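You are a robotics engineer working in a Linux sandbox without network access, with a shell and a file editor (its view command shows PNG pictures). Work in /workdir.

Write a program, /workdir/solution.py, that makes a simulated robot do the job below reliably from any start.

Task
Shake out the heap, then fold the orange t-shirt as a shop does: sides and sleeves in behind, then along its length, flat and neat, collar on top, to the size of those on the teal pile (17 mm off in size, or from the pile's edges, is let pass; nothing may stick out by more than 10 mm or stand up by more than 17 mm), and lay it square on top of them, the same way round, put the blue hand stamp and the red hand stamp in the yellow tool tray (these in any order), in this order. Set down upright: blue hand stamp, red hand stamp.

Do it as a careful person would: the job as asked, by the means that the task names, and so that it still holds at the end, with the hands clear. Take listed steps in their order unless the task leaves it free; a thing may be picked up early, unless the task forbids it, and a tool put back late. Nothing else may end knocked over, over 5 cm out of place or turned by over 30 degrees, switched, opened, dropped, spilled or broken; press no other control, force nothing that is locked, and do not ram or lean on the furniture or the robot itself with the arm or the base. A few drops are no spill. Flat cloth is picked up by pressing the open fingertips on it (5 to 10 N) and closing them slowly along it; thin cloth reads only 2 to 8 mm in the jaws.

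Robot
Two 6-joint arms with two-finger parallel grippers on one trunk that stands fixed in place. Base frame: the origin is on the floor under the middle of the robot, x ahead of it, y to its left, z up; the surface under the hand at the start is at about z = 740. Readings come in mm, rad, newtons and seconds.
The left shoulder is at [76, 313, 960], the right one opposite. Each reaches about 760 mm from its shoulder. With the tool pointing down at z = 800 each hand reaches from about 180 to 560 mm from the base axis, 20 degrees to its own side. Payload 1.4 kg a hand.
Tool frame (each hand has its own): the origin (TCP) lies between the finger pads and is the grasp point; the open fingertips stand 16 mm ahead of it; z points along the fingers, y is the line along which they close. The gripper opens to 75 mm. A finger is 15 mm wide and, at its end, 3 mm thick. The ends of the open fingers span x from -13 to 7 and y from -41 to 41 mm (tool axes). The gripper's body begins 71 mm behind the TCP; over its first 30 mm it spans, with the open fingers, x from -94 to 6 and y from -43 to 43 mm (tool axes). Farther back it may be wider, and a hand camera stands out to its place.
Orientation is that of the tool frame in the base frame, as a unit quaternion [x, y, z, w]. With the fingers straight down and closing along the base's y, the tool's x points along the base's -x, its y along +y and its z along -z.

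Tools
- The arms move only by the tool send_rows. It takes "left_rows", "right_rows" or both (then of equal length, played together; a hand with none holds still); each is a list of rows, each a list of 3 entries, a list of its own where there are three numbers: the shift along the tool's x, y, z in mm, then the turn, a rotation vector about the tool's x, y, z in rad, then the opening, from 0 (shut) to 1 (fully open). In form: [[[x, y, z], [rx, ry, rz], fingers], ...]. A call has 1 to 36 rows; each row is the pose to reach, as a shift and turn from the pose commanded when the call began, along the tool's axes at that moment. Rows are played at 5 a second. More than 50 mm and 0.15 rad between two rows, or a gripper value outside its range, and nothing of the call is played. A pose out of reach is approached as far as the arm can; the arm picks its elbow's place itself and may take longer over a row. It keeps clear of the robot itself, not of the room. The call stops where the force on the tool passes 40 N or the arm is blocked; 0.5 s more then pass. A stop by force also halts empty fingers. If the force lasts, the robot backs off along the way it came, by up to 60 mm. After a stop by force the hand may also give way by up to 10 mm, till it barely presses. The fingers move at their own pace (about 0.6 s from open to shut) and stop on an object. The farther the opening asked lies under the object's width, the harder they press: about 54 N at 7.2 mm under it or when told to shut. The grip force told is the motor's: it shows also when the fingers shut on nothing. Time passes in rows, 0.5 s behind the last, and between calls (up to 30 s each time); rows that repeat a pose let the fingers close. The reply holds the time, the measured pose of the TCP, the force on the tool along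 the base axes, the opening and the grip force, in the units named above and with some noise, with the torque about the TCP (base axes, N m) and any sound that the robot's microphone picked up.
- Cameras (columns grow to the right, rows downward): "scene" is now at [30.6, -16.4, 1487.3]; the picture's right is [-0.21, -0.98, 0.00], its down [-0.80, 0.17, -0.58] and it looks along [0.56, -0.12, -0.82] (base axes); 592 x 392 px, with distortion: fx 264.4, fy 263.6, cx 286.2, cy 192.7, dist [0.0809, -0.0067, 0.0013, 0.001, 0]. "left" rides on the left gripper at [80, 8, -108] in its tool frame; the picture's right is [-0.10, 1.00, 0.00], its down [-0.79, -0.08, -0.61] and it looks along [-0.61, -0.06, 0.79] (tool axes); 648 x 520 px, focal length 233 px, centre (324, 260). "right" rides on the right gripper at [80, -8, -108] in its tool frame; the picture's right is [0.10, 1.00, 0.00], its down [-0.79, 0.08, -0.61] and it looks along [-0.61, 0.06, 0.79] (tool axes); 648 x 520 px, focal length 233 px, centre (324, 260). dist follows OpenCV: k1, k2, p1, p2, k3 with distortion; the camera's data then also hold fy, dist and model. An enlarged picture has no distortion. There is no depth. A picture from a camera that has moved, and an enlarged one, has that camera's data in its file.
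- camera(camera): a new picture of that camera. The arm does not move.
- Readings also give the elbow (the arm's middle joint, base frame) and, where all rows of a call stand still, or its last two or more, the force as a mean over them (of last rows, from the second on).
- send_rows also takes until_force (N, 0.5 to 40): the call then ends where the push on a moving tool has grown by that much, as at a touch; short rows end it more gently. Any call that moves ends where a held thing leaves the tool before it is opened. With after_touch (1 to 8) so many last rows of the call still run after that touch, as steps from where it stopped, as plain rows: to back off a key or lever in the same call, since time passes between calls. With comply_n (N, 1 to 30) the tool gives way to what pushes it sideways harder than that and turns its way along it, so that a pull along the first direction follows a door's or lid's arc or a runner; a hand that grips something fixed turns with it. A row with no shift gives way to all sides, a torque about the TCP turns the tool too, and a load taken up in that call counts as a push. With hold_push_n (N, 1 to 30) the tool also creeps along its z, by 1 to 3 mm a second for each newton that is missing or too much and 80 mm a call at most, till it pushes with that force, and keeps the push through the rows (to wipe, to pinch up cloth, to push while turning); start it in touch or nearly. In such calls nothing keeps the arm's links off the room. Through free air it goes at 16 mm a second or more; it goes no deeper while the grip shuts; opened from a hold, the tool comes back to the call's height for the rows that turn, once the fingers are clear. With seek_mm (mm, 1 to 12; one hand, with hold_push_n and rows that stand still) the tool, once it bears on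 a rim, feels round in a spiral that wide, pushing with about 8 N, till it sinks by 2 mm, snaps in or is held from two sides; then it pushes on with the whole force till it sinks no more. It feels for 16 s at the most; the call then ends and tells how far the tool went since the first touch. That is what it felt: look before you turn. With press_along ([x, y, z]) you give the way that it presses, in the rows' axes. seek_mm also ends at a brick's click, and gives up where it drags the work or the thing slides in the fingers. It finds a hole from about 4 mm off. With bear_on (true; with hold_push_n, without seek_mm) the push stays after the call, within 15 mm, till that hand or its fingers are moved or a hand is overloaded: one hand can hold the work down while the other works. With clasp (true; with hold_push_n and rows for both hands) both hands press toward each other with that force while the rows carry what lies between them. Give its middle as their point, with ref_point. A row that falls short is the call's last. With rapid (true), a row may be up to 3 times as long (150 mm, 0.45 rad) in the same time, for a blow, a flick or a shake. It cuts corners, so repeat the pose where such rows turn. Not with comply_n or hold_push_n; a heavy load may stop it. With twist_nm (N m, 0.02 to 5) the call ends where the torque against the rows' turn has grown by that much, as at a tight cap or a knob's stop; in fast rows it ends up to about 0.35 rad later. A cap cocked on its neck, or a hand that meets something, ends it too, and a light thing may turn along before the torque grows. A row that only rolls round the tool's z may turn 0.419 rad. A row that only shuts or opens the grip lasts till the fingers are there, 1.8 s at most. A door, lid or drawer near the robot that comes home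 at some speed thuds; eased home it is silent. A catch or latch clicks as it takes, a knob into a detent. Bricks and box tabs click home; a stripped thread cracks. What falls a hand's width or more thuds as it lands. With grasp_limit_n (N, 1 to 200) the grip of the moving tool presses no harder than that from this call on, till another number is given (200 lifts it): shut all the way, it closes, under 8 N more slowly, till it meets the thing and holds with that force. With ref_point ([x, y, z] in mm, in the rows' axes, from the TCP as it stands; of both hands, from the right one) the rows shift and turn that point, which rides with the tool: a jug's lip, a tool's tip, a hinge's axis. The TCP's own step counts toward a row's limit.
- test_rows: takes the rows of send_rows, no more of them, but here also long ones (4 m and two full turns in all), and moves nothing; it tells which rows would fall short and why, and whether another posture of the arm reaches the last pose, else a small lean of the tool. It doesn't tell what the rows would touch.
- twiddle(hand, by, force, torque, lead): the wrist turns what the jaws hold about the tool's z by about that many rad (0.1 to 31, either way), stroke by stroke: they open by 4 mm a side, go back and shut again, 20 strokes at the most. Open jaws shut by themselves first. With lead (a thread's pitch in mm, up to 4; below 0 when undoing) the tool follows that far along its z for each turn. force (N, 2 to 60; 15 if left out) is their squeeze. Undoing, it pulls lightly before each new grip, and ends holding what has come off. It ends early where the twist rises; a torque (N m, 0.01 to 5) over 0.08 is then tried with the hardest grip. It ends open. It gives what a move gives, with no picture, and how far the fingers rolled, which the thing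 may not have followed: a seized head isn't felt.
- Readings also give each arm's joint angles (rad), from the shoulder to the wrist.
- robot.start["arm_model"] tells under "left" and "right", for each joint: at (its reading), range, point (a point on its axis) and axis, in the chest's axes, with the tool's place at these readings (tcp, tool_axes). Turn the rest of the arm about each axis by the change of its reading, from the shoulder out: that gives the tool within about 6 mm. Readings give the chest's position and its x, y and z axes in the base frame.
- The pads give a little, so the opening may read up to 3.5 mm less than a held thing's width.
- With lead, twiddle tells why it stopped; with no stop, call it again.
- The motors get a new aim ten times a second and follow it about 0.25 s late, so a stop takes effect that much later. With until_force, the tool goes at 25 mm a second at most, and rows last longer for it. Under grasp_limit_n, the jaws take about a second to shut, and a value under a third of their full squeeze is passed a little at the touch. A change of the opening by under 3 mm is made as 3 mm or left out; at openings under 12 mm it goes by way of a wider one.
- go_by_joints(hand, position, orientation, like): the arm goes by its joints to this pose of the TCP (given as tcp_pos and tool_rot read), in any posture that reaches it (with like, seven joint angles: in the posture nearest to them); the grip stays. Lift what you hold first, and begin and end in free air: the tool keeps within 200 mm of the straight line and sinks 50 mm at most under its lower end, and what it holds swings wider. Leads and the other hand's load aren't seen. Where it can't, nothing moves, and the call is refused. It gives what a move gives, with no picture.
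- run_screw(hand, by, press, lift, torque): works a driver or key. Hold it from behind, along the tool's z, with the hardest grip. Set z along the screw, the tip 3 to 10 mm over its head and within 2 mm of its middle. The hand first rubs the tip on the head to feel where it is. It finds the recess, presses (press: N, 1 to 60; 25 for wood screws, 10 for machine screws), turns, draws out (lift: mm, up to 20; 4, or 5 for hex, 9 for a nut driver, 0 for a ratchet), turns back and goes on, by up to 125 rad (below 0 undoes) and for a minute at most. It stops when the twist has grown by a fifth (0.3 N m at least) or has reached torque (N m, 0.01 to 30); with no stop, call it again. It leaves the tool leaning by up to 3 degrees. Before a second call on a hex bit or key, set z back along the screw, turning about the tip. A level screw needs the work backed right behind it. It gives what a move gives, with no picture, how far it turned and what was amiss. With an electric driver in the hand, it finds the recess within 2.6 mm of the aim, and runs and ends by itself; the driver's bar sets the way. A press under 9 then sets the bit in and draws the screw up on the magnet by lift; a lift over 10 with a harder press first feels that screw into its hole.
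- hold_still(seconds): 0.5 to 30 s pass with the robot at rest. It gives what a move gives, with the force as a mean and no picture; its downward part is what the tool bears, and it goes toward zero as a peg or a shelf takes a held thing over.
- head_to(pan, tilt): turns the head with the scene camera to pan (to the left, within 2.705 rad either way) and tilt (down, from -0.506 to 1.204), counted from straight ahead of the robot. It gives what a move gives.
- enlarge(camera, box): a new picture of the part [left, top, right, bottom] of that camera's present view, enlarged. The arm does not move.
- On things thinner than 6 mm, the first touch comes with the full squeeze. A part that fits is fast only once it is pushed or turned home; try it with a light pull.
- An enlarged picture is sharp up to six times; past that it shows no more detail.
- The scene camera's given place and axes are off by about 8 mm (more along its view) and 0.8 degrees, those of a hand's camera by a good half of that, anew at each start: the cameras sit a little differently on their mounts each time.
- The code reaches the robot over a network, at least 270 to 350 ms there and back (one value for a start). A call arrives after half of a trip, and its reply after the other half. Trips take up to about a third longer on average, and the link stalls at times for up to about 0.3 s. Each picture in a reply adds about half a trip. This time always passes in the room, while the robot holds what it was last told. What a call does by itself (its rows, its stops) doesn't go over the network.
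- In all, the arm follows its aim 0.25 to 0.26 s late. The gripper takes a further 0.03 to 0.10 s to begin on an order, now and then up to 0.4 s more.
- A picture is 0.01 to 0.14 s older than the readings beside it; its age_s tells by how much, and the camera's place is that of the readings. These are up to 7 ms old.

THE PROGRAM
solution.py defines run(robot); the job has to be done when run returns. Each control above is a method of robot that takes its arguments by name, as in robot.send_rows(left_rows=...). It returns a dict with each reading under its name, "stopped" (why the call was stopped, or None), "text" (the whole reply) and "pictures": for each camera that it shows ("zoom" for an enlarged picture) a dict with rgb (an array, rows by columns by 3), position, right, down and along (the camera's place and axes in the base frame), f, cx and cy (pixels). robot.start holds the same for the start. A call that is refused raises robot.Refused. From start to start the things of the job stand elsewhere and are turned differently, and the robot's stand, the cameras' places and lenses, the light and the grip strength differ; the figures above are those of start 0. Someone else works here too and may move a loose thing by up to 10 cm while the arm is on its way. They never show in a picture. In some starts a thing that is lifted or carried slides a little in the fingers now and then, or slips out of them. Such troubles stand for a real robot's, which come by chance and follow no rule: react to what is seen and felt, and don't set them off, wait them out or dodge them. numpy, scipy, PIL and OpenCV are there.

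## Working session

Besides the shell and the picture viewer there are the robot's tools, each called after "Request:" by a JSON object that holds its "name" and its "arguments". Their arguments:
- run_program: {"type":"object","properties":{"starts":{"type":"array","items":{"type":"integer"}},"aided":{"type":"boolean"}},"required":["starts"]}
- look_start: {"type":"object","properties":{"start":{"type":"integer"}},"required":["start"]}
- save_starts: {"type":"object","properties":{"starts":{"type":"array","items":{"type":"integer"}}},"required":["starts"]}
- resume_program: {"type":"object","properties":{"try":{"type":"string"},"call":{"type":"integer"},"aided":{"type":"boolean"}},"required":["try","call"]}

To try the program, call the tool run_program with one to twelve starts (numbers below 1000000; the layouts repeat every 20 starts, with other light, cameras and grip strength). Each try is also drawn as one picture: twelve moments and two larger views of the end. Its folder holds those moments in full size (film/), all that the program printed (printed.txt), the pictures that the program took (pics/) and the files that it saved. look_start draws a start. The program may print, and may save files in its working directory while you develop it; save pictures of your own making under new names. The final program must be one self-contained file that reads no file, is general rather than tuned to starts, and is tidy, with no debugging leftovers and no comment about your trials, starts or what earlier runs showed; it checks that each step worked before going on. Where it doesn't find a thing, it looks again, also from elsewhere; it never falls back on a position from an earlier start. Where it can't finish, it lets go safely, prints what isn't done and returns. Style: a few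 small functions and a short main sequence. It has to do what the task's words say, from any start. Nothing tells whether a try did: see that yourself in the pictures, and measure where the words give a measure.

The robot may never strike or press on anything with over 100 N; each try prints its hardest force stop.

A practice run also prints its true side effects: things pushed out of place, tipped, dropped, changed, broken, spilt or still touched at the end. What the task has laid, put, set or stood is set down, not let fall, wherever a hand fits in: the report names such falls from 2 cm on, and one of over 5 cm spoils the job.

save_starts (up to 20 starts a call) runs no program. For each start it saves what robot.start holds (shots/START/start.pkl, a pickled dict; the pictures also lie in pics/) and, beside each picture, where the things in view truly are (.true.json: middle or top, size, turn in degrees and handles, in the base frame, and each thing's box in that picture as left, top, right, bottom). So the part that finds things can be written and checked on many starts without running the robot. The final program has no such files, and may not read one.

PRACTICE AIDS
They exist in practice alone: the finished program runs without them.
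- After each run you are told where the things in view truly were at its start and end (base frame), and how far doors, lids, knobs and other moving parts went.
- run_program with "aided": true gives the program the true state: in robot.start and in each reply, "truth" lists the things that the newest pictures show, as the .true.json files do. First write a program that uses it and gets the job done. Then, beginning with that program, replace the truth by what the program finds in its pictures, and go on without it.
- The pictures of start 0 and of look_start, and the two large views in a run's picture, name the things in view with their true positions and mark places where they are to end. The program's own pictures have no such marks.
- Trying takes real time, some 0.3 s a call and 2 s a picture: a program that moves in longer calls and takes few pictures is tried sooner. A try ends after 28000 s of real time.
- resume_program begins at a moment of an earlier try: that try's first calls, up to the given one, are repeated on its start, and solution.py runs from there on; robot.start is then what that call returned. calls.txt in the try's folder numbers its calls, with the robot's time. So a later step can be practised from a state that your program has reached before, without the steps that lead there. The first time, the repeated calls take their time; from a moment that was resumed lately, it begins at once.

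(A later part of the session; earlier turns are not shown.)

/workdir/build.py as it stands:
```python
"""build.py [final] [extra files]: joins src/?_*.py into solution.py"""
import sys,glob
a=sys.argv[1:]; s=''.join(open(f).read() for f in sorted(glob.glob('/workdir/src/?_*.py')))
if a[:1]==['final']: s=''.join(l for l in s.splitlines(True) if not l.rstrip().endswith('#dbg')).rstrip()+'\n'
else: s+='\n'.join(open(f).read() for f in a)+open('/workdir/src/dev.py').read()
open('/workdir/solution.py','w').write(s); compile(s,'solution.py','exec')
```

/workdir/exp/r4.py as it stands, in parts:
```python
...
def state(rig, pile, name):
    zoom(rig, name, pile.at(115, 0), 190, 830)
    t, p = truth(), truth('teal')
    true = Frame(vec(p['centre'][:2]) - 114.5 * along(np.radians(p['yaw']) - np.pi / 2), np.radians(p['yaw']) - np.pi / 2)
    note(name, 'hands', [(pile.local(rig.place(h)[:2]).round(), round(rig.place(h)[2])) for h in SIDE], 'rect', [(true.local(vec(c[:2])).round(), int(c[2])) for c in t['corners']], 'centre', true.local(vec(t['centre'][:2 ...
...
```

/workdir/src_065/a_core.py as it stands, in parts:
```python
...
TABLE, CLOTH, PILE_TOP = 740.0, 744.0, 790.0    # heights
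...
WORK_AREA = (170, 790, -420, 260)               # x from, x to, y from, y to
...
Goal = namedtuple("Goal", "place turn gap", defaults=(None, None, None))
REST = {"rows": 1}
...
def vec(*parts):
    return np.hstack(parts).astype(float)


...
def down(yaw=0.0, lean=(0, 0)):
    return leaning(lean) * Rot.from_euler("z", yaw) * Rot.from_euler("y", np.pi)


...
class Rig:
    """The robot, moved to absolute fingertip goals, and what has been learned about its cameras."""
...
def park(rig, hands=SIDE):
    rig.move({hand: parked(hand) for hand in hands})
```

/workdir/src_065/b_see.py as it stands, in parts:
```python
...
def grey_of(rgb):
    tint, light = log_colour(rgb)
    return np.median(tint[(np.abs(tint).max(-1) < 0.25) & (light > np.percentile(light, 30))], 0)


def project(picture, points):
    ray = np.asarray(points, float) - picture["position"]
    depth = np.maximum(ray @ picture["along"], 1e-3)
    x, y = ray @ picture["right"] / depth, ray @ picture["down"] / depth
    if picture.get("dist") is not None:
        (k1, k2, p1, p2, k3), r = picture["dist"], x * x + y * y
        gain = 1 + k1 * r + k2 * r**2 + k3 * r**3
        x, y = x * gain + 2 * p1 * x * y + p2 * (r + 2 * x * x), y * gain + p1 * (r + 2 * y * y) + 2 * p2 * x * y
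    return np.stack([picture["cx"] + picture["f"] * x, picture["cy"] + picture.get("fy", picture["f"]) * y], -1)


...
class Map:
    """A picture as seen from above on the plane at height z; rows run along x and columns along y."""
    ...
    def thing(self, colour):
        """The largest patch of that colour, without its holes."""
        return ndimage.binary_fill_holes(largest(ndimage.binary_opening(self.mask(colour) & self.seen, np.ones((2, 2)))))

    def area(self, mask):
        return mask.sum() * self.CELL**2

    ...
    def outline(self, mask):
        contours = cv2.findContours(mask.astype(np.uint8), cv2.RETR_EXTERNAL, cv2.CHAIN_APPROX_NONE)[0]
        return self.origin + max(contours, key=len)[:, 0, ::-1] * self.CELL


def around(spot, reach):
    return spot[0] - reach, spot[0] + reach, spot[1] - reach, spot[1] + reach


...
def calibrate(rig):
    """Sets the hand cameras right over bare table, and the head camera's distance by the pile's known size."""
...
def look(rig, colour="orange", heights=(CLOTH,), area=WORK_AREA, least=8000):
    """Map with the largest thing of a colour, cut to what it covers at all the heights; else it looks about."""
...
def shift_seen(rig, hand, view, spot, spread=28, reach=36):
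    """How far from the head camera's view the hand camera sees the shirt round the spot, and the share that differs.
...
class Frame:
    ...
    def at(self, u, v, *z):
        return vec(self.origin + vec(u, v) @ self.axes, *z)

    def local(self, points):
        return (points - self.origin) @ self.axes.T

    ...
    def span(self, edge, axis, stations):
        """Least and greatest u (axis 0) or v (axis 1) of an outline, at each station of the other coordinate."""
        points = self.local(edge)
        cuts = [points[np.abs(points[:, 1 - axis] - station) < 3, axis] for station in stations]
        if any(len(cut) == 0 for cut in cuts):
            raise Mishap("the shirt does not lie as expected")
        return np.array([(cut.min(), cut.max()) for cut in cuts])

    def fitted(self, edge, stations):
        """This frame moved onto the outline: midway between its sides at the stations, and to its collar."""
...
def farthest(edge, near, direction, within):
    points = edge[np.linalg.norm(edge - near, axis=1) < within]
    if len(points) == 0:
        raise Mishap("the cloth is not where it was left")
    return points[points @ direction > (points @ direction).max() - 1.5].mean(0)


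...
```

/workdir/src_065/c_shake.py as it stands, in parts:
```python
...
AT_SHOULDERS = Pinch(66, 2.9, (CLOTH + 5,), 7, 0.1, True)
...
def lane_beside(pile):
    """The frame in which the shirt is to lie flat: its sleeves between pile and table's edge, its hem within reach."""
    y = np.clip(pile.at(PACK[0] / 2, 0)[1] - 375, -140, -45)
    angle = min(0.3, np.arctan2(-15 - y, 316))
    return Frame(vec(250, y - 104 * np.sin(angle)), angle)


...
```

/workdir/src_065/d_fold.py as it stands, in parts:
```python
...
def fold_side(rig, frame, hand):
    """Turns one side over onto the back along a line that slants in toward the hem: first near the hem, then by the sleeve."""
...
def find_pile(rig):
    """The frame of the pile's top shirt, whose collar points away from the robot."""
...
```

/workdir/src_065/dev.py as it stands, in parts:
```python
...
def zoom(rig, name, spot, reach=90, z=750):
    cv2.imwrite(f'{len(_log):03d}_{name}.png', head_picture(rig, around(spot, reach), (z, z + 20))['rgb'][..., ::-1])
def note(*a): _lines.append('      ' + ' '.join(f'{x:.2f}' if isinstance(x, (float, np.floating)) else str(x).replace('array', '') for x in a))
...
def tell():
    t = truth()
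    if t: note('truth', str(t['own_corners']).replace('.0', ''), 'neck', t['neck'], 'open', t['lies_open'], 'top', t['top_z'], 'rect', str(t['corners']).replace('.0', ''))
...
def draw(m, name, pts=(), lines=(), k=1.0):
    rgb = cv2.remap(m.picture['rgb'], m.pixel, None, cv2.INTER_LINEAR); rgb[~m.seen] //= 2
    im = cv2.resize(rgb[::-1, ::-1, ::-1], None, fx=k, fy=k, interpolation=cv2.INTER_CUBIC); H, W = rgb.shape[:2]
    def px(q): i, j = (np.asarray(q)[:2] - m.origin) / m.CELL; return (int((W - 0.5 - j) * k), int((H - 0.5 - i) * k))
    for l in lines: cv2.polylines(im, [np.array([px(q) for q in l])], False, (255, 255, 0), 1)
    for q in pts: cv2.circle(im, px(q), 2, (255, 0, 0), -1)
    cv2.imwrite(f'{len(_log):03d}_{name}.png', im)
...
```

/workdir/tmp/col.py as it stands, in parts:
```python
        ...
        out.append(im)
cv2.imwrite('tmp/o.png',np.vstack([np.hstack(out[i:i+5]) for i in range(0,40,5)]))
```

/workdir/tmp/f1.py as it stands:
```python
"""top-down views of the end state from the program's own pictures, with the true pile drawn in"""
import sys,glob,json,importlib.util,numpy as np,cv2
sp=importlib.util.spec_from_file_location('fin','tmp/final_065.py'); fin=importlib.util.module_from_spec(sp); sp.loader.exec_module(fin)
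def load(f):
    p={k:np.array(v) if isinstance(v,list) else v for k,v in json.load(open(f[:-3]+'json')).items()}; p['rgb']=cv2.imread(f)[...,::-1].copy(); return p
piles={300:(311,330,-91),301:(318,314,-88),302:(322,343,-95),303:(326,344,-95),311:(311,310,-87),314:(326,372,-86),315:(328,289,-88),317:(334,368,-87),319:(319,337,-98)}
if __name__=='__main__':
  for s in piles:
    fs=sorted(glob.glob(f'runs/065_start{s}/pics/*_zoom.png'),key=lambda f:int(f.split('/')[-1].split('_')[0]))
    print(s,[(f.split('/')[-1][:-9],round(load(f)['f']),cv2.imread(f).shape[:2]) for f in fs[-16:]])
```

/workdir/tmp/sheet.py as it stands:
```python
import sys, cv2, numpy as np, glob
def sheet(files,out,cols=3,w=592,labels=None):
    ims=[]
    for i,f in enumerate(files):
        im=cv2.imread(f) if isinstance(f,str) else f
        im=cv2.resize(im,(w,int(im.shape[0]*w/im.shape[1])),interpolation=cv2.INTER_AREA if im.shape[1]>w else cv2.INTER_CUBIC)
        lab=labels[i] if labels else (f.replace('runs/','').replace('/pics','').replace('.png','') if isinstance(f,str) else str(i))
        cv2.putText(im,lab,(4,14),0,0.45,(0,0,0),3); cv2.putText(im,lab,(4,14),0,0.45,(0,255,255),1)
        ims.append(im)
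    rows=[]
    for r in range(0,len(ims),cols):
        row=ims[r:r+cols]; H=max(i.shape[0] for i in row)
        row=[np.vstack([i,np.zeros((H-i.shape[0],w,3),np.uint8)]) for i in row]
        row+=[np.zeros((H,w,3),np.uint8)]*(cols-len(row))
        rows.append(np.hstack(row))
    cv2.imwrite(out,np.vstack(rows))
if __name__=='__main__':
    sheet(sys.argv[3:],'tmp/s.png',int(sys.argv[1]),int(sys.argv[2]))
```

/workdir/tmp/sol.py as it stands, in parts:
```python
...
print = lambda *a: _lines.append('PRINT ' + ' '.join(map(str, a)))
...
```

View /workdir/tmp/s.png

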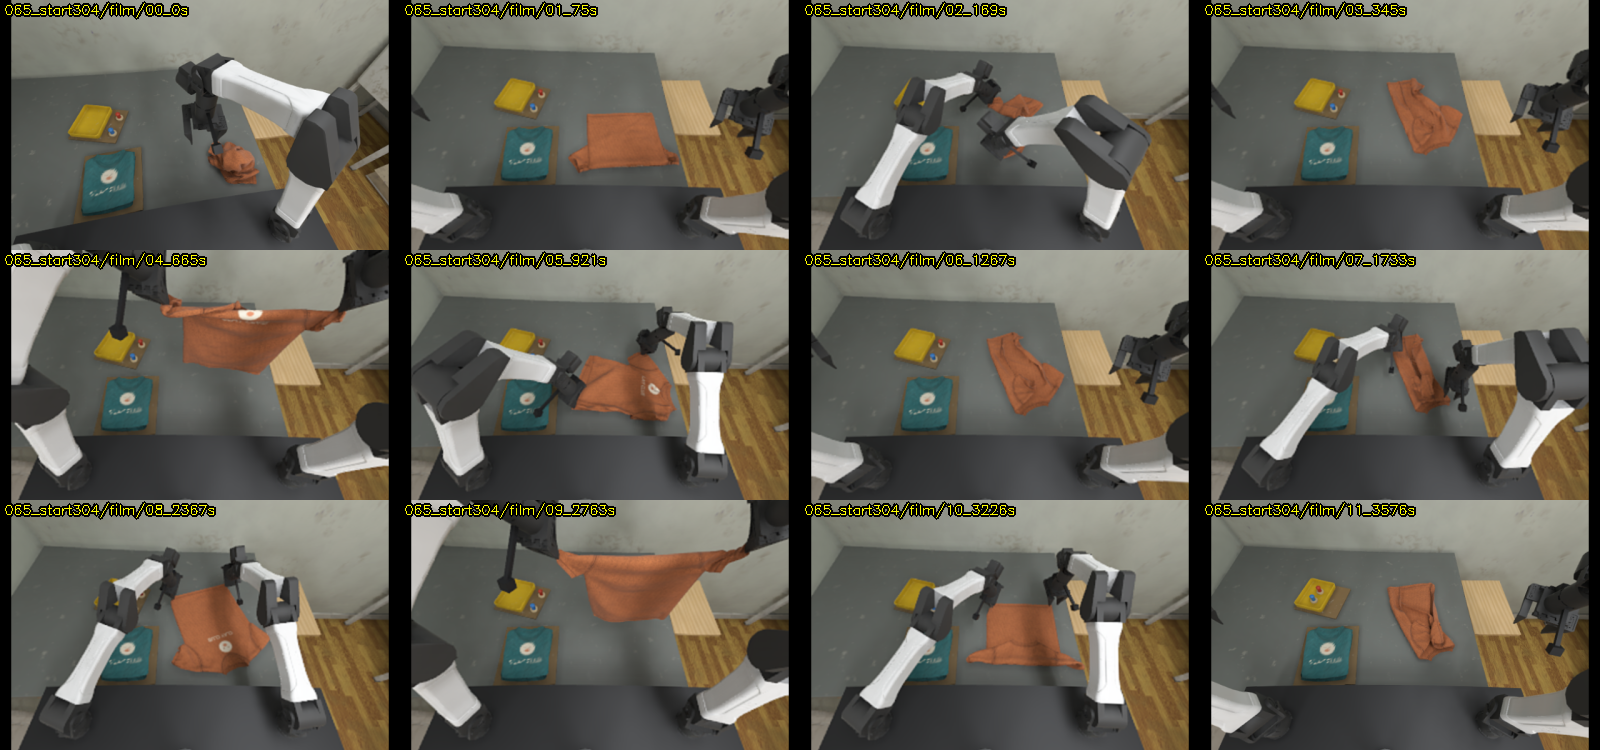

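```bash
cd /workdir; cat > tmp/f2.py <<'EOF'
import sys; sys.path.insert(0,'tmp')
from f1 import *
tiles=[]
for s,(x,y,yaw) in piles.items():
    fs=sorted(glob.glob(f'runs/065_start{s}/pics/*_zoom.png'),key=lambda f:int(f.split('/')[-1].split('_')[0]))
    P=[load(f) for f in fs]; grey=fin.grey_of(P[0]['rgb'])
    # the camera's error from the teal pile in the first pictures, as the program corrects it
    scene=load(sorted(glob.glob(f'runs/065_start{s}/pics/*_scene.png'))[1])
    class R(fin.Rig):
        def __init__(s): s.grey={'scene':grey}; s.nearer=0; s.scene=scene
        def call(s,name,**k): return {'pictures':{'zoom':s.pic}}
    r=R(); r.pic=P[1]; v=fin.look(r,'teal',fin.PILE_LAYERS,fin.STOCK_AREA); sc=np.sqrt(v.area(v.shape)/fin.PILE_AREA)
    r.nearer=np.clip((1-1/sc)*(790-scene['position'][2])/scene['along'][2],-60,60)
    k=max(i for i,p in enumerate(P) if p['f']>700); j=max(i for i in range(k) if P[i]['f']<700 and abs(P[i]['f']-P[1]['f'])<1.5)
    r.pic=P[j]; pile=fin.find_pile(r); r.pic=P[k]
    v=fin.look(r,heights=(804,),area=fin.around(pile.at(114,0),180)); p=pile.local(v.edge)
    off=fin.vec(np.percentile(p,1,0),np.percentile(p,99,0))-(2,-98.5,233,100.5)
    sides=np.median(pile.span(v.edge,1,np.arange(50,191,10)),0); fold=np.median(pile.span(v.edge,0,np.arange(-60,61,10))[:,1])
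    print(s,'off collar,left,fold,right',off.round(),'size',round(229+off[2]-off[0]),round(189+off[3]-off[1]),'median width',round(sides[1]-sides[0]),'bumps',np.round([sides[0]-p[:,1].min(),p[:,1].max()-sides[1],p[:,0].max()-fold]))
    u,w=np.meshgrid(np.arange(-35,265.,.7),np.arange(-135,135.,.7),indexing='ij'); Q=pile.origin+np.stack([u,w],-1)@pile.axes
    im=cv2.remap(v.picture['rgb'],fin.project(v.picture,np.dstack([Q,np.full(u.shape,806)])).astype(np.float32),None,1)[...,::-1].copy()
    cv2.rectangle(im,(int(40.5/.7),50),(int(229.5/.7),int(264/.7)),(255,255,0),1); cv2.putText(im,str(s),(2,14),0,0.55,(255,255,255),1); tiles.append(im)
tiles.append(tiles[0]*0)
cv2.imwrite('tmp/o.png',np.vstack([np.hstack(tiles[:5]),np.hstack(tiles[5:])]))
EOF
python3 tmp/f2.py
python3 tmp/sheet.py 6 300 $(ls runs/065_start304/pics/*_zoom.png | sort -t/ -k4 -n | sed -n 6,41p)
```

```text
300 off collar,left,fold,right [ 9. 10.  1. -3.] size 221 176 median width 181 bumps [3. 3. 1.]
301 off collar,left,fold,right [ 2. -4. -1.  2.] size 226 196 median width 199 bumps [3. 6. 1.]
302 off collar,left,fold,right [ 0. -4. -0. -2.] size 229 191 median width 189 bumps [9. 4. 3.]
303 off collar,left,fold,right [ 1. -8. -4. -6.] size 224 190 median width 197 bumps [2. 1. 1.]
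311 off collar,left,fold,right [-3. -4.  3. -7.] size 235 186 median width 191 bumps [5. 1. 2.]
314 off collar,left,fold,right [-7. -2. -3.  6.] size 233 197 median width 201 bumps [4. 5. 2.]
315 off collar,left,fold,right [  6.   2.  -3. -10.] size 220 177 median width 183 bumps [2. 2. 1.]
317 off collar,left,fold,right [11.  2.  2. -4.] size 220 183 median width 181 bumps [5. 7. 1.]
319 off collar,left,fold,right [-6. -6. -8. -4.] size 227 192 median width 194 bumps [4. 6. 2.]
```

View /workdir/tmp/o.png

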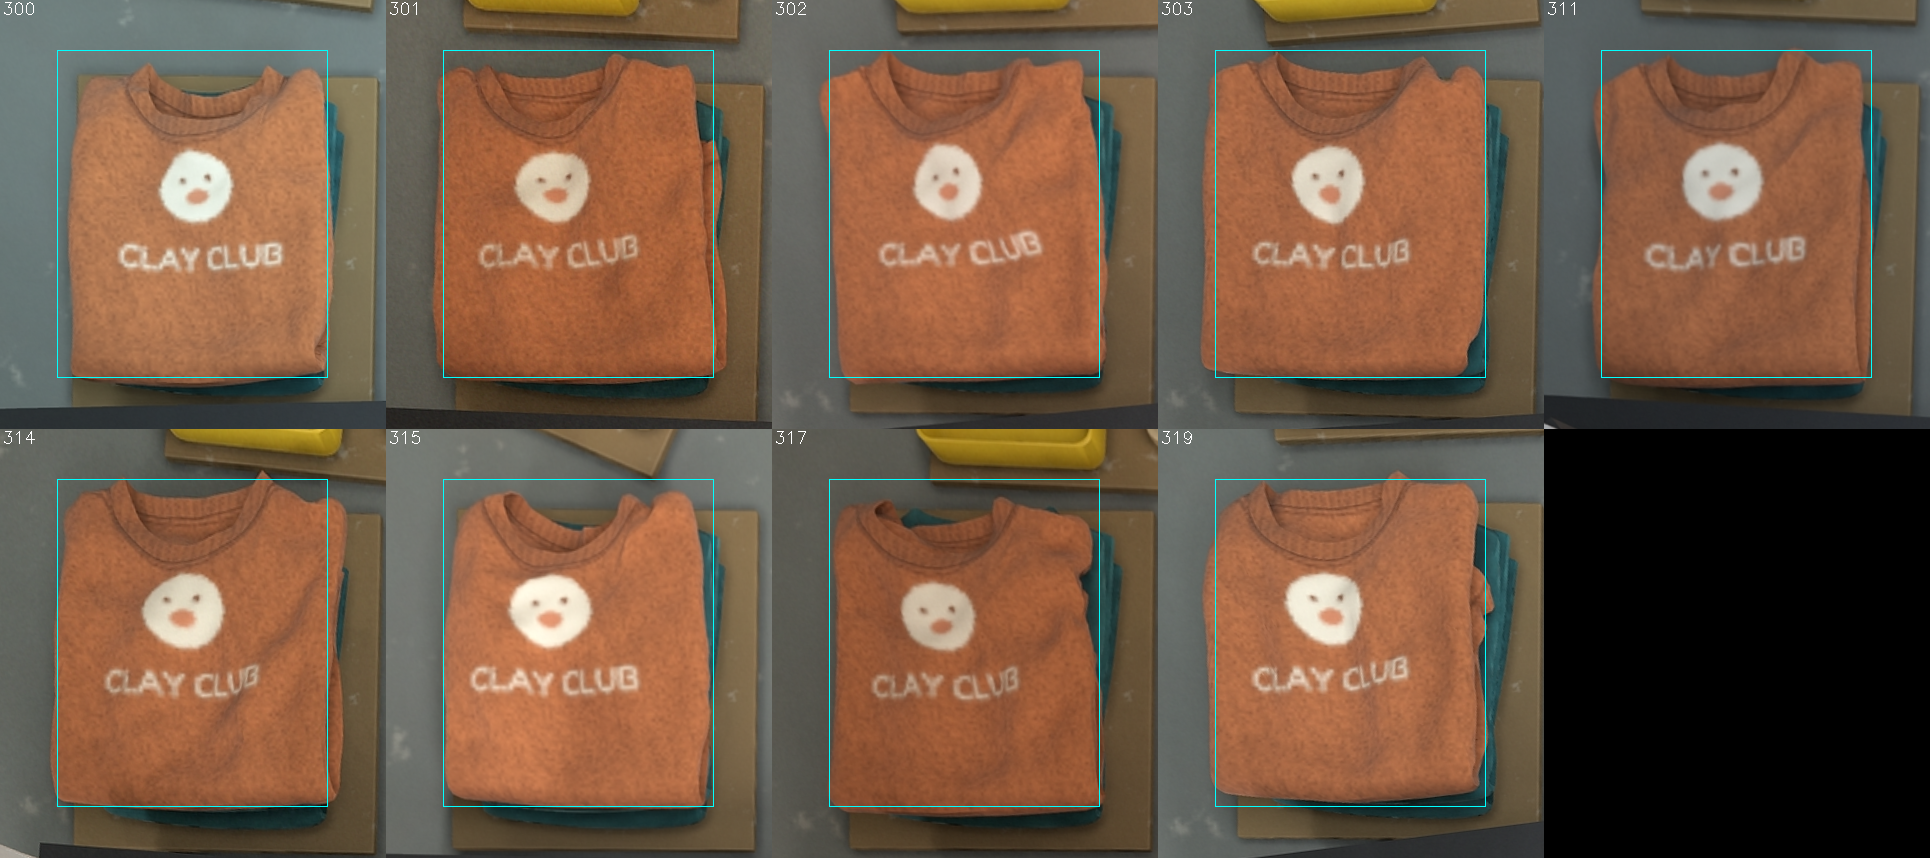

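View /workdir/tmp/s.png

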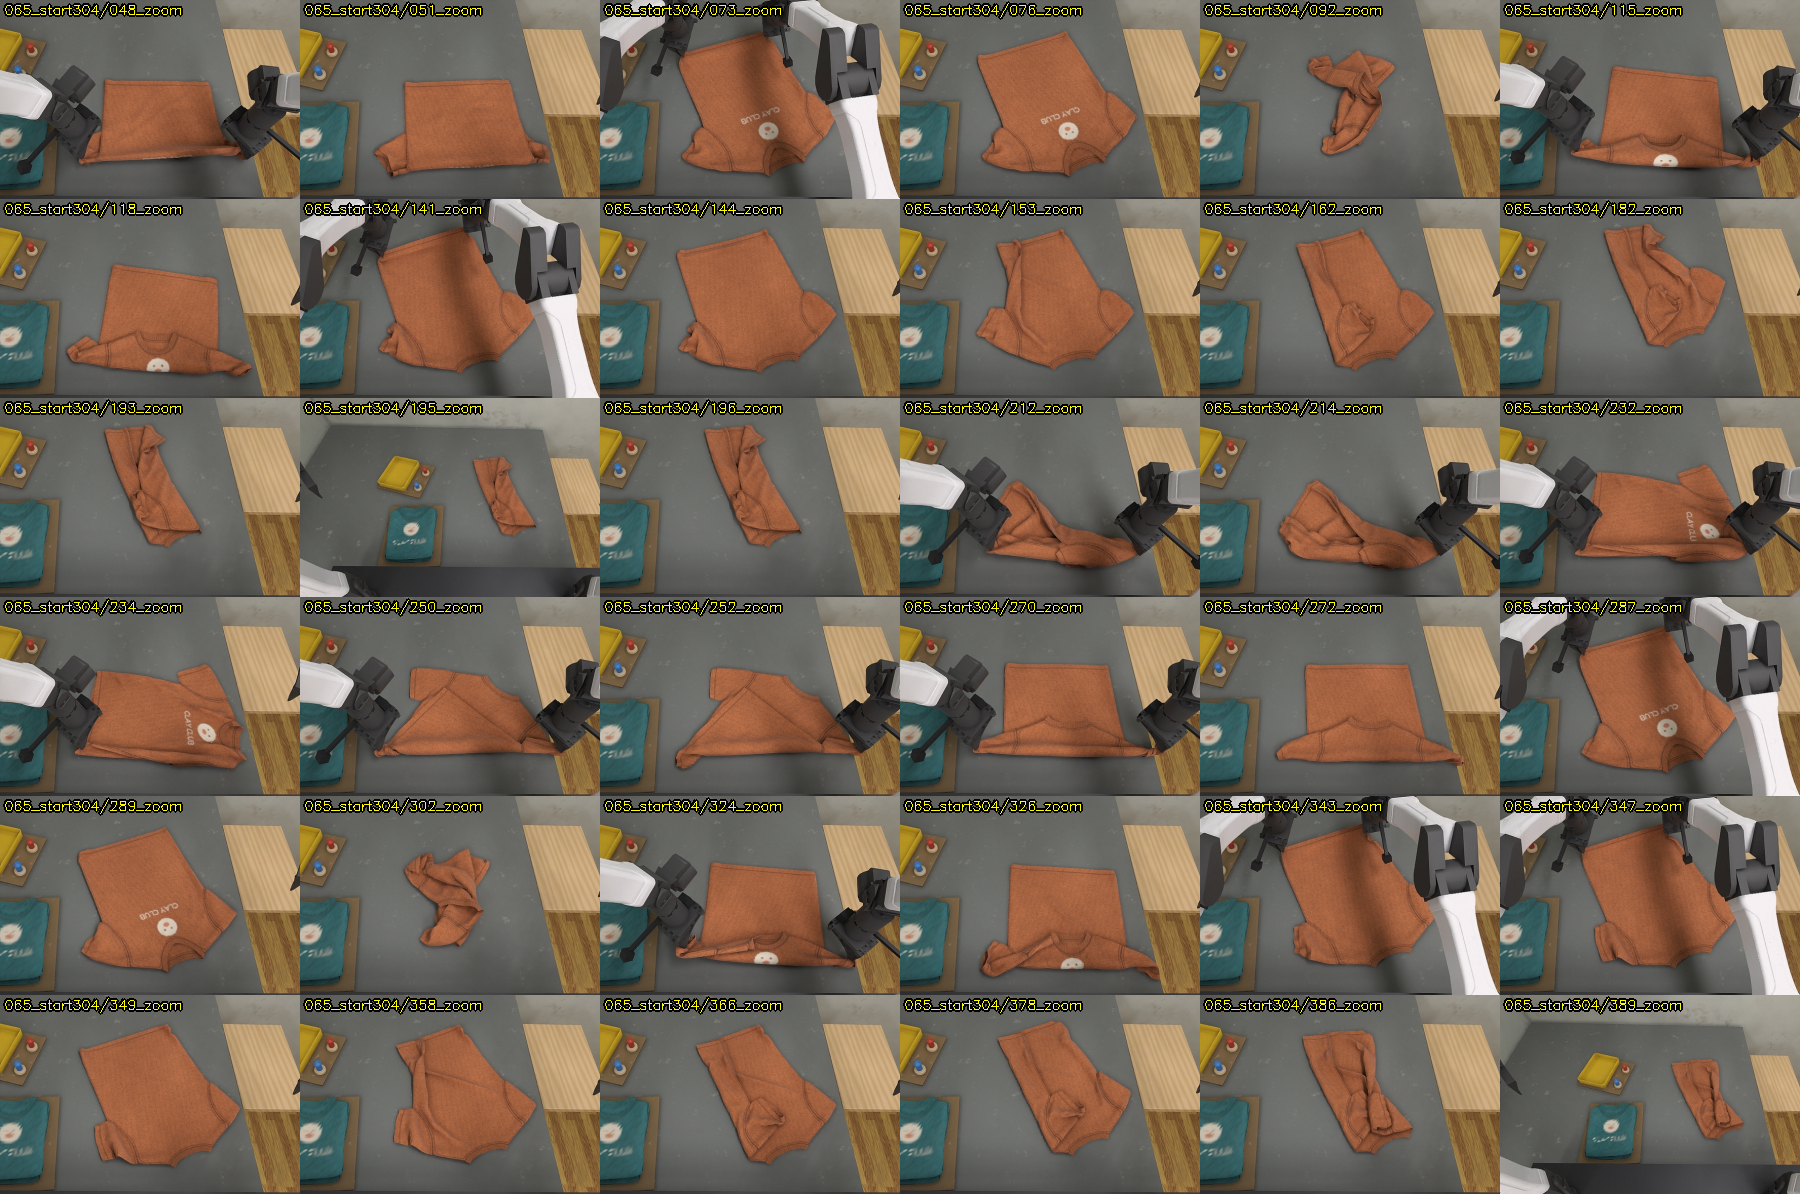

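```bash
cd /workdir; cat > tmp/f3.py <<'EOF'
import sys; sys.path.insert(0,'tmp')
from f1 import *
from sheet import sheet
d='runs/065_start304/pics/'
fs=sorted(glob.glob(d+'*.png'),key=lambda f:int(f.split('/')[-1].split('_')[0]))
ims=[];labs=[]
for f in fs:
    n=int(f.split('/')[-1].split('_')[0])
    if 144<=n<=193 and not (145<n<162) or 366<=n<=386:
        p=load(f)
        if 'zoom' in f:
            m=fin.Map({**p,'grey':np.zeros(2)},(170,820,-420,230),744); im=cv2.remap(p['rgb'],m.pixel,None,1)[::-1,::-1,::-1].copy()
            for x in range(200,801,100): cv2.line(im,(0,int((820-x)/1.5)),(12,int((820-x)/1.5)),(255,255,255)); cv2.putText(im,str(x),(12,int((820-x)/1.5)),0,.4,(255,255,255))
            for y in range(-400,201,100): cv2.putText(im,'|'+str(y),(int((230-y)/1.5),428),0,.4,(255,255,255))
        else: im=p['rgb'][...,::-1].copy(); print(n,p['position'].round(),p['along'].round(2))
        ims.append(im); labs.append(f.split('/')[-1])
sheet(ims,'tmp/s.png',5,380,labs)
EOF
python3 tmp/f3.py; sed -n 158,190p runs/065_start304/calls.txt | tr '\n' ';'; echo; grep -E "pinched right|sleeve right|turned right|flat " runs/064_start204/log.txt | cut -c1-190 | tail -7; grep -n -B14 -A8 "sleeve right" runs/064_start204/log.txt | grep -E " r goal" | head -8 | cut -c1-150
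```

```text
166 [ 548. -244.  784.] [ 0.91  0.36 -0.2 ]
168 [ 546. -250.  784.] [ 0.91  0.36 -0.2 ]
170 [ 546. -255.  785.] [ 0.91  0.36 -0.21]
175 [ 554. -246.  782.] [ 0.92  0.33 -0.2 ]
177 [ 548. -246.  783.] [ 0.92  0.33 -0.2 ]
184 [ 444. -379.  900.] [ 0.56  0.27 -0.78]
186 [ 431. -375.  864.] [ 0.56  0.27 -0.78]
188 [ 437. -376.  864.] [ 0.56  0.27 -0.78]
370 [ 556. -239.  778.] [ 0.9   0.4  -0.16]
372 [ 550. -243.  777.] [ 0.9   0.41 -0.16]
374 [ 551. -249.  778.] [ 0.9   0.4  -0.17]
380 [ 399. -390.  897.] [ 0.53  0.33 -0.78]
382 [ 394. -392.  864.] [ 0.53  0.32 -0.78]
158 374.1 s send_rows;159 374.6 s enlarge;160 375.1 s enlarge;161 380.3 s send_rows;162 384.0 s send_rows;163 388.0 s send_rows;164 396.2 s send_rows;165 396.6 s camera;166 399.0 s send_rows;167 399.4 s camera;168 402.5 s send_rows;169 406.7 s send_rows;170 408.0 s send_rows;171 409.3 s send_rows;172 412.2 s send_rows;173 415.7 s send_rows;174 416.1 s enlarge;175 420.8 s send_rows;176 421.1 s enlarge;177 426.2 s send_rows;178 429.4 s send_rows;179 429.7 s camera;180 433.4 s send_rows;181 433.7 s camera;182 437.3 s send_rows;183 437.7 s camera;184 441.6 s send_rows;185 445.9 s send_rows;186 447.2 s send_rows;187 448.4 s send_rows;188 449.7 s send_rows;189 450.9 s send_rows;190 453.9 s send_rows;
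      sleeve right [ 389.4 -141.2]
      turned right [ 655.9 -209.1] to [ 616.5 -112.9] miss [3.4 0.7 9.5]
      pinched right miss [-0.3 -5.5] z 747.06 gap 3.20 offset [ 7.5  8.  -2.1] view 0.83 knack 0 push 6.80
      sleeve right [ 129.2 -172.1]
      turned right [ 422.6 -328.2] to [ 322.3 -190.7] miss [5.6 3.1 4.3]
      pinched right miss [-0.4  2.5] z 745.33 gap 4.30 offset [ 7.5 10.7  0.5] view 0.45 knack 0 push 9.30
      pinched right miss [-1.  0.] z 753.97 gap 8.00 offset [ 9.   7.7 -1.4] view 0.79 knack 0 push 7.40
198-        r goal [ 658. -212.  772.] z [ 0.5  0.3 -0.8] err [4.1 0.9 8.3] F [0.4 0.3 0.5] gap 38.1
200-        r goal [ 638. -215.  710.] z [ 0.5  0.3 -0.8] err [11.8  1.2 33.4] F [-3.9 -0.6 11.2] gap 37.8
203-        r goal [ 657. -210.  746.] z [ 0.5  0.3 -0.8] err [-0.8  1.2  4.1] F [-6.3 -0.7  0.4] gap 2.4
207-        r goal [ 616. -113.  755.] z [ 0.6 -0.1 -0.8] err [3.4 0.7 9.5] F [ 0.  -0.6  0.2] gap 2.2
210-        r goal [ 305. -400.  965.] z [ 0.3 -0.1 -1. ] err [ 8.7  0.9 -1.9] F [1.6 0.5 1.4] gap 75.0
213-        r goal [ 422. -335.  770.] z [-0.   0.1 -1. ] err [ 1.9 -3.9  7.9] F [ 0.4 -0.1  1. ] gap 38.1
216-        r goal [ 416. -330.  729.] z [-0.   0.1 -1. ] err [ 4.  -3.1 12.2] F [ 0.5 -1.1  6.4] gap 38.1
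219-        r goal [ 418. -330.  729.] z [-0.   0.1 -1. ] err [ 4.8 -0.1 14.1] F [ 1.  -0.2  6.8] gap 38.1
```

View /workdir/tmp/s.png

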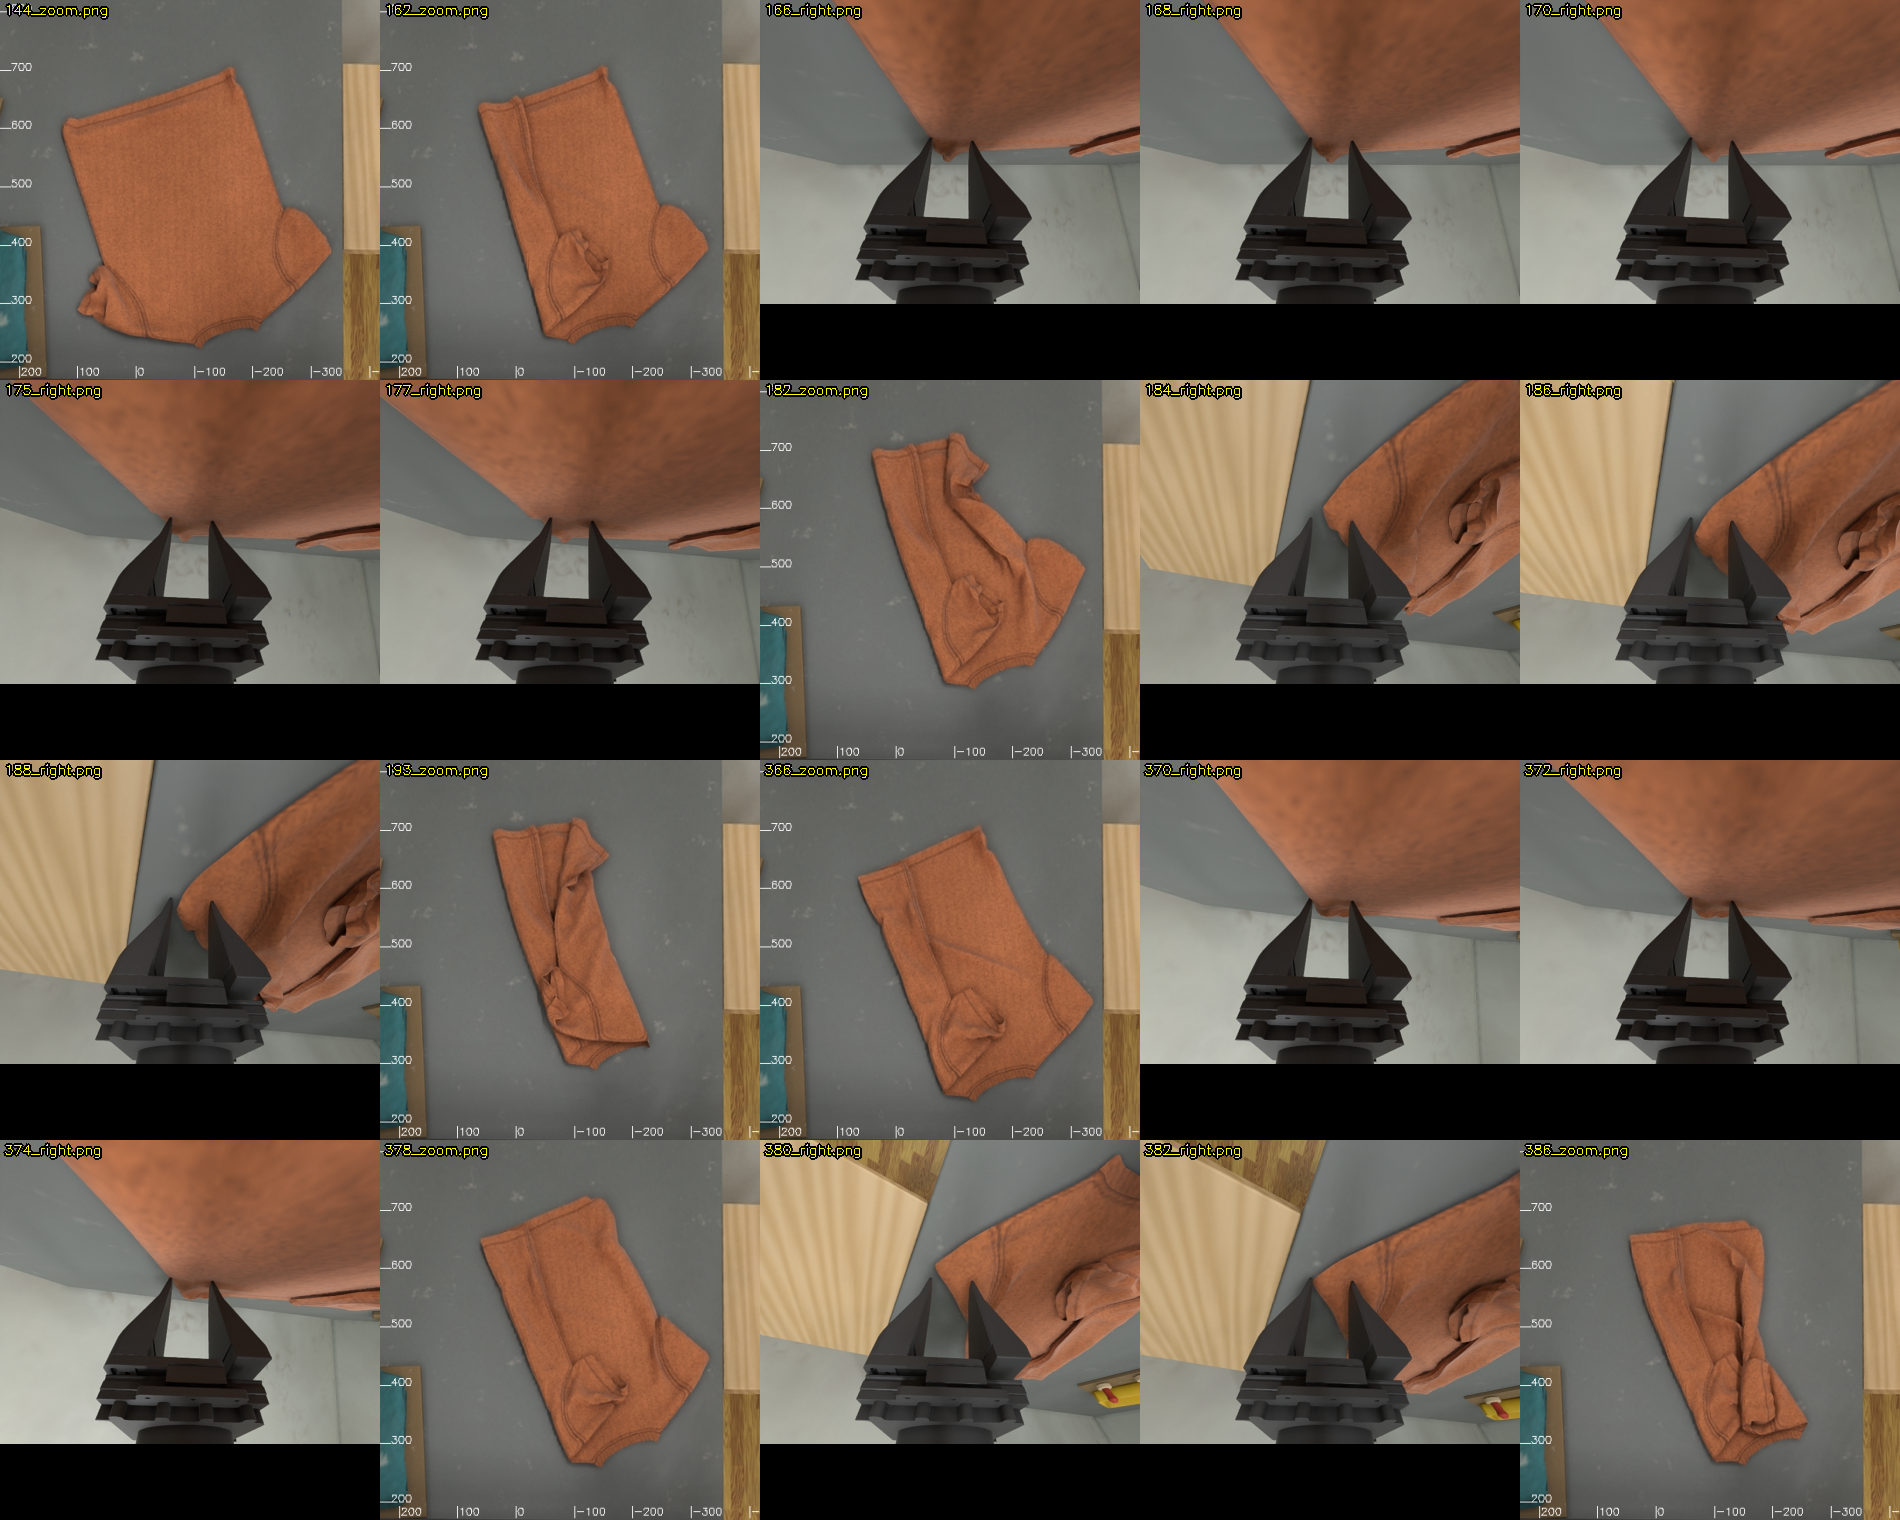

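```bash
cd /workdir; python3 - <<'EOF'
import glob
z=sorted(int(f.split('/')[-1].split('_')[0]) for f in glob.glob('runs/065_start304/pics/*_zoom.png'))
c=[l.split() for l in open('runs/065_start304/calls.txt')]
e=[x for x in c if x[3]=='enlarge']
print([(p,x[0],x[1]) for p,x in zip(z,e) if 140<p<200], len(z),len(e))
EOF
sed -n 118,134p runs/065_start304/calls.txt | tr '\n' ';'
cat > exp/e8.py <<'EOF'
CAP = [1e9]; VARIANT = {}
def EXTRA(rig, stage, frame): pass
def experiment(robot):
    import json
    rig = Rig(robot); calibrate(rig); pile = find_pile(rig); lane = lane_beside(pile)
    f = '/workdir/runs/065_start304/pics/144_zoom.'
    p = {k: np.array(v) if isinstance(v, list) else v for k, v in json.load(open(f + 'json')).items()}
    p.update(rgb=cv2.imread(f + 'png')[..., ::-1].copy(), grey=rig.grey['scene']); p['position'] = p['position'] + rig.nearer * rig.scene['along']
    m = Map(p, WORK_AREA, CLOTH); frame = lane.fitted(m.outline(m.thing('orange')), np.arange(220, 361, 20))
    note('frame', frame.origin, frame.angle, 'lane', lane.origin, lane.angle)
    view = look(rig); spot = farthest(view.edge, frame.at(145, -205), -frame.axes[1], 90)
    rig.move({'right': Goal(vec(spot, 860), down(), 38)}, {'right': Goal(vec(spot, 775))}, REST)
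    shift, differ = shift_seen(rig, 'right', view, spot); rig.found['right'].append(shift); rig.move({'right': Goal(vec(spot, 880))}); park(rig)
    if globals().get('WATCH', True):
        move = rig.move
        def watched(*legs, **k):
            move(*legs, **k); zoom(rig, 'z_step', vec(500, -130), 290); tell()
        rig.move = watched
    fold_side(rig, frame, 'right')
    view = look(rig, heights=AT_SHOULDERS.heights); frame = frame.fitted(view.edge, np.arange(60, 341, 20)); draw(view, 'strip')
    note('strip', frame.span(view.edge, 1, np.arange(50, 391, 20)).T.round())
EOF
python3 build.py exp/e8.py
```

```text
[(141, '112', '249.0'), (144, '114', '254.5'), (153, '122', '274.3'), (162, '130', '304.2'), (182, '147', '345.4'), (193, '157', '371.9'), (195, '159', '374.6'), (196, '160', '375.1')] 182 182
118 262.7 s camera;119 266.0 s send_rows;120 268.4 s send_rows;121 274.0 s send_rows;122 274.3 s enlarge;123 278.3 s send_rows;124 278.7 s camera;125 281.4 s send_rows;126 281.7 s camera;127 289.8 s send_rows;128 293.2 s send_rows;129 303.9 s send_rows;130 304.2 s enlarge;131 308.4 s send_rows;132 311.9 s send_rows;133 312.2 s camera;134 316.2 s send_rows;
```

Request:
{"name": "resume_program", "arguments": {"try": "065_start304", "call": 129, "aided": true}}

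```text
start 304: the program ran to its end; ended at 327 s after 16 calls; force stops 0; side effects: none; picture: runs/066_start304/film.png
truly, at the start (base frame, mm): orange t-shirt middle [316.0, -252.0, 772.0], its own corners (two of the hem, then the upper outer ends) [[320.0, -331.0, 741.0], [311.0, -259.0, 741.0], [414.0, -203.0, 741.0], [239.0, -307.0, 741.0]], the middle of its top edge [338.0, -168.0, 745.0], 20% lying open; blue hand stamp middle [533.0, 258.0, 771.0], turned -105.0 degrees; tray top [610.0, 355.0, 753.0], turned -105.0 degrees; red hand stamp middle [620.0, 235.0, 771.0], turned -105.0 degrees; folded teal t-shirt middle [316.0, 239.0, 780.0], turned -86.0 degrees; folded teal t-shirt middle [310.0, 244.0, 759.0], turned -89.0 degrees; shirt pile ware board middle [313.0, 242.0, 744.0], turned -87.0 degrees
truly, at the end (base frame, mm): orange t-shirt middle [472.0, -142.0, 746.0], its own corners (two of the hem, then the upper outer ends) [[660.0, -23.0, 760.0], [720.0, -186.0, 757.0], [423.0, -340.0, 747.0], [372.0, -178.0, 760.0]], the middle of its top edge [277.0, -178.0, 742.0], 73% lying open; blue hand stamp middle [533.0, 258.0, 771.0], turned -105.0 degrees; tray top [610.0, 355.0, 753.0], turned -105.0 degrees; red hand stamp middle [620.0, 235.0, 771.0], turned -105.0 degrees; folded teal t-shirt middle [316.0, 239.0, 780.0], turned -86.0 degrees; folded teal t-shirt middle [310.0, 244.0, 759.0], turned -89.0 degrees; shirt pile ware board middle [313.0, 242.0, 744.0], turned -87.0 degrees; yellow tool tray middle [610.0, 355.0, 764.0], turned -105.0 degrees; class ware board middle [602.0, 323.0, 744.0], turned -105.0 degrees
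```

```bash
cd /workdir; cp tmp/final_065.py solution.py; cut -c1-190 runs/066_start304/log.txt | tail -40
```

```text
      frame [ 240.6 -156.1] 0.31 lane [ 250. -144.] 0.30
[11|4] send_rows real 2s t=318.1 
        r goal [ 406. -324.  775.] z [ 0.  0. -1.] err [ 5.9 -2.9  9.8] F [-0.2 -0.2  0.4] gap 38.1
      register right [ 19.5 -30. ] differ 0.022 offset [0. 0. 0.] hand off spot [-13.6  27.1]
[13|5] send_rows real 1s t=320.0 
        r goal [ 406. -324.  880.] z [ 0.  0. -1.] err [ 1.  -0.2 -3.6] F [ 0.2  0.3 -0.9] gap 38.1
[14|6] send_rows real 1s t=321.8 
        l goal [310. 540. 965.] z [ 0.2  0.2 -1. ] err [-4.2 -4.4 -0.9] F [-1.  -1.5 -0.7] gap 74.7
        r goal [ 305. -400.  965.] z [ 0.3 -0.1 -1. ] err [ 5.3 -2.   1.9] F [0.7 0.6 0.4] gap 75.1
      truth [[660, -23, 760], [720, -186, 757], [423, -340, 747], [372, -178, 760]] neck [277.0, -178.0, 742.0] open 0.73 top 768.00 rect [[408, -357, 763], [726, -185, 747], [651, 35, 753],
[16|7] send_rows real 3s t=326.4 
Traceback (most recent call last):
  File "solution.py", line 1398, in run
    try: _run(_Logged(robot))
         ~~~~^^^^^^^^^^^^^^^^
  File "solution.py", line 1329, in experiment
    fold_side(rig, frame, 'right')
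    ~~~~~~~~~^^^^^^^^^^^^^^^^^^^^^
  File "solution.py", line 917, in fold_side
    pinch(rig, choose)
    ~~~~~^^^^^^^^^^^^^
  File "solution.py", line 658, in pinch
    rig.move({hand: goal._replace(place=np.maximum(goal.place, (300, -999, 0)) + (0, SIDE[hand] * 60, 120)) for hand, goal in goals.items()},
    ~~~~~~~~^^^^^^^^^^^^^^^^^^^^^^^^^^^^^^^^^^^^^^^^^^^^^^^^^^^^^^^^^^^^^^^^^^^^^^^^^^^^^^^^^^^^^^^^^^^^^^^^^^^^^^^^^^^^^^^^^^^^^^^^^^^^^^^^^
  File "solution.py", line 1327, in watched
    move(*legs, **k); zoom(rig, 'z_step', vec(500, -130), 290); tell()
    ~~~~^^^^^^^^^^^^
  File "solution.py", line 276, in move
    played, short = self.send(rows[:36], rapid)
                    ~~~~~~~~~^^^^^^^^^^^^^^^^^^
  File "solution.py", line 261, in send
    show(self, list(rows[0]))  #dbg
    ~~~~^^^^^^^^^^^^^^^^^^^^^
  File "solution.py", line 1358, in show
    _rigs[rig.robot.n] = _pickle.dumps(({k: {h: tuple(g) for h, g in v.items()} if k == 'aim' else v for k, v in vars(rig).items() if k not in ('robot', 'state', 'scene')}, _keep))
                         ~~~~~~~~~~~~~^^^^^^^^^^^^^^^^^^^^^^^^^^^^^^^^^^^^^^^^^^^^^^^^^^^^^^^^^^^^^^^^^^^^^^^^^^^^^^^^^^^^^^^^^^^^^^^^^^^^^^^^^^^^^^^^^^^^^^^^^^^^^^^^^^^^^^^^^^^^^^
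AttributeError: Can't get local object 'experiment.<locals>.watched'
```

```bash
cd /workdir; python3 - <<'EOF'
s=open('exp/e8.py').read()
s=s.replace("""        move = rig.move
        def watched(*legs, **k):
            move(*legs, **k); zoom(rig, 'z_step', vec(500, -130), 290); tell()
        rig.move = watched
""","""        move = Rig.move
        def watched(r, *legs, **k):
            move(r, *legs, **k); zoom(r, 'z_step', vec(500, -130), 290); tell()
        Rig.move = watched
""").replace("    fold_side(rig, frame, 'right')\n","    CAP[0] = rig.state['time'] + 48\n    fold_side(rig, frame, 'right')\n")
open('exp/e8.py','w').write(s)
EOF
python3 build.py exp/e8.py; grep -E "tips|scale|pile" runs/066_start304/log.txt | cut -c1-160
```

```text
      tips left [-0.3  2.  -5.4] [ 0.   0.3 -0.  -0.3]
      tips right [ 3.4 -1.3 -6.5] [-0.   0.2  0.  -0.2]
      scale 1.014 10.73
      pile [301.5 261.7] 0.08 ([316.0, 239.0, 780.0], -86.0)
```

Request:
{"name": "resume_program", "arguments": {"try": "065_start304", "call": 129, "aided": true}}

```text
start 304: the program ran to its end; ended at 373 s after 45 calls; force stops 0; side effects: te shirt is still touched; picture: runs/067_start304/film.png
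truly, at the start (base frame, mm): orange t-shirt middle [316.0, -252.0, 772.0], its own corners (two of the hem, then the upper outer ends) [[320.0, -331.0, 741.0], [311.0, -259.0, 741.0], [414.0, -203.0, 741.0], [239.0, -307.0, 741.0]], the middle of its top edge [338.0, -168.0, 745.0], 20% lying open; blue hand stamp middle [533.0, 258.0, 771.0], turned -105.0 degrees; tray top [610.0, 355.0, 753.0], turned -105.0 degrees; red hand stamp middle [620.0, 235.0, 771.0], turned -105.0 degrees; folded teal t-shirt middle [316.0, 239.0, 780.0], turned -86.0 degrees; folded teal t-shirt middle [310.0, 244.0, 759.0], turned -89.0 degrees; shirt pile ware board middle [313.0, 242.0, 744.0], turned -87.0 degrees
truly, at the end (base frame, mm): orange t-shirt middle [477.0, -121.0, 749.0], its own corners (two of the hem, then the upper outer ends) [[680.0, -39.0, 757.0], [690.0, -77.0, 754.0], [376.0, -160.0, 764.0], [386.0, -183.0, 756.0]], the middle of its top edge [292.0, -183.0, 742.0], 50% lying open; blue hand stamp middle [533.0, 258.0, 771.0], turned -105.0 degrees; tray top [610.0, 355.0, 753.0], turned -105.0 degrees; red hand stamp middle [620.0, 235.0, 771.0], turned -105.0 degrees; folded teal t-shirt middle [316.0, 239.0, 780.0], turned -86.0 degrees; folded teal t-shirt middle [310.0, 244.0, 759.0], turned -89.0 degrees; shirt pile ware board middle [313.0, 242.0, 744.0], turned -87.0 degrees; yellow tool tray middle [610.0, 355.0, 764.0], turned -105.0 degrees; class ware board middle [602.0, 323.0, 744.0], turned -105.0 degrees
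```

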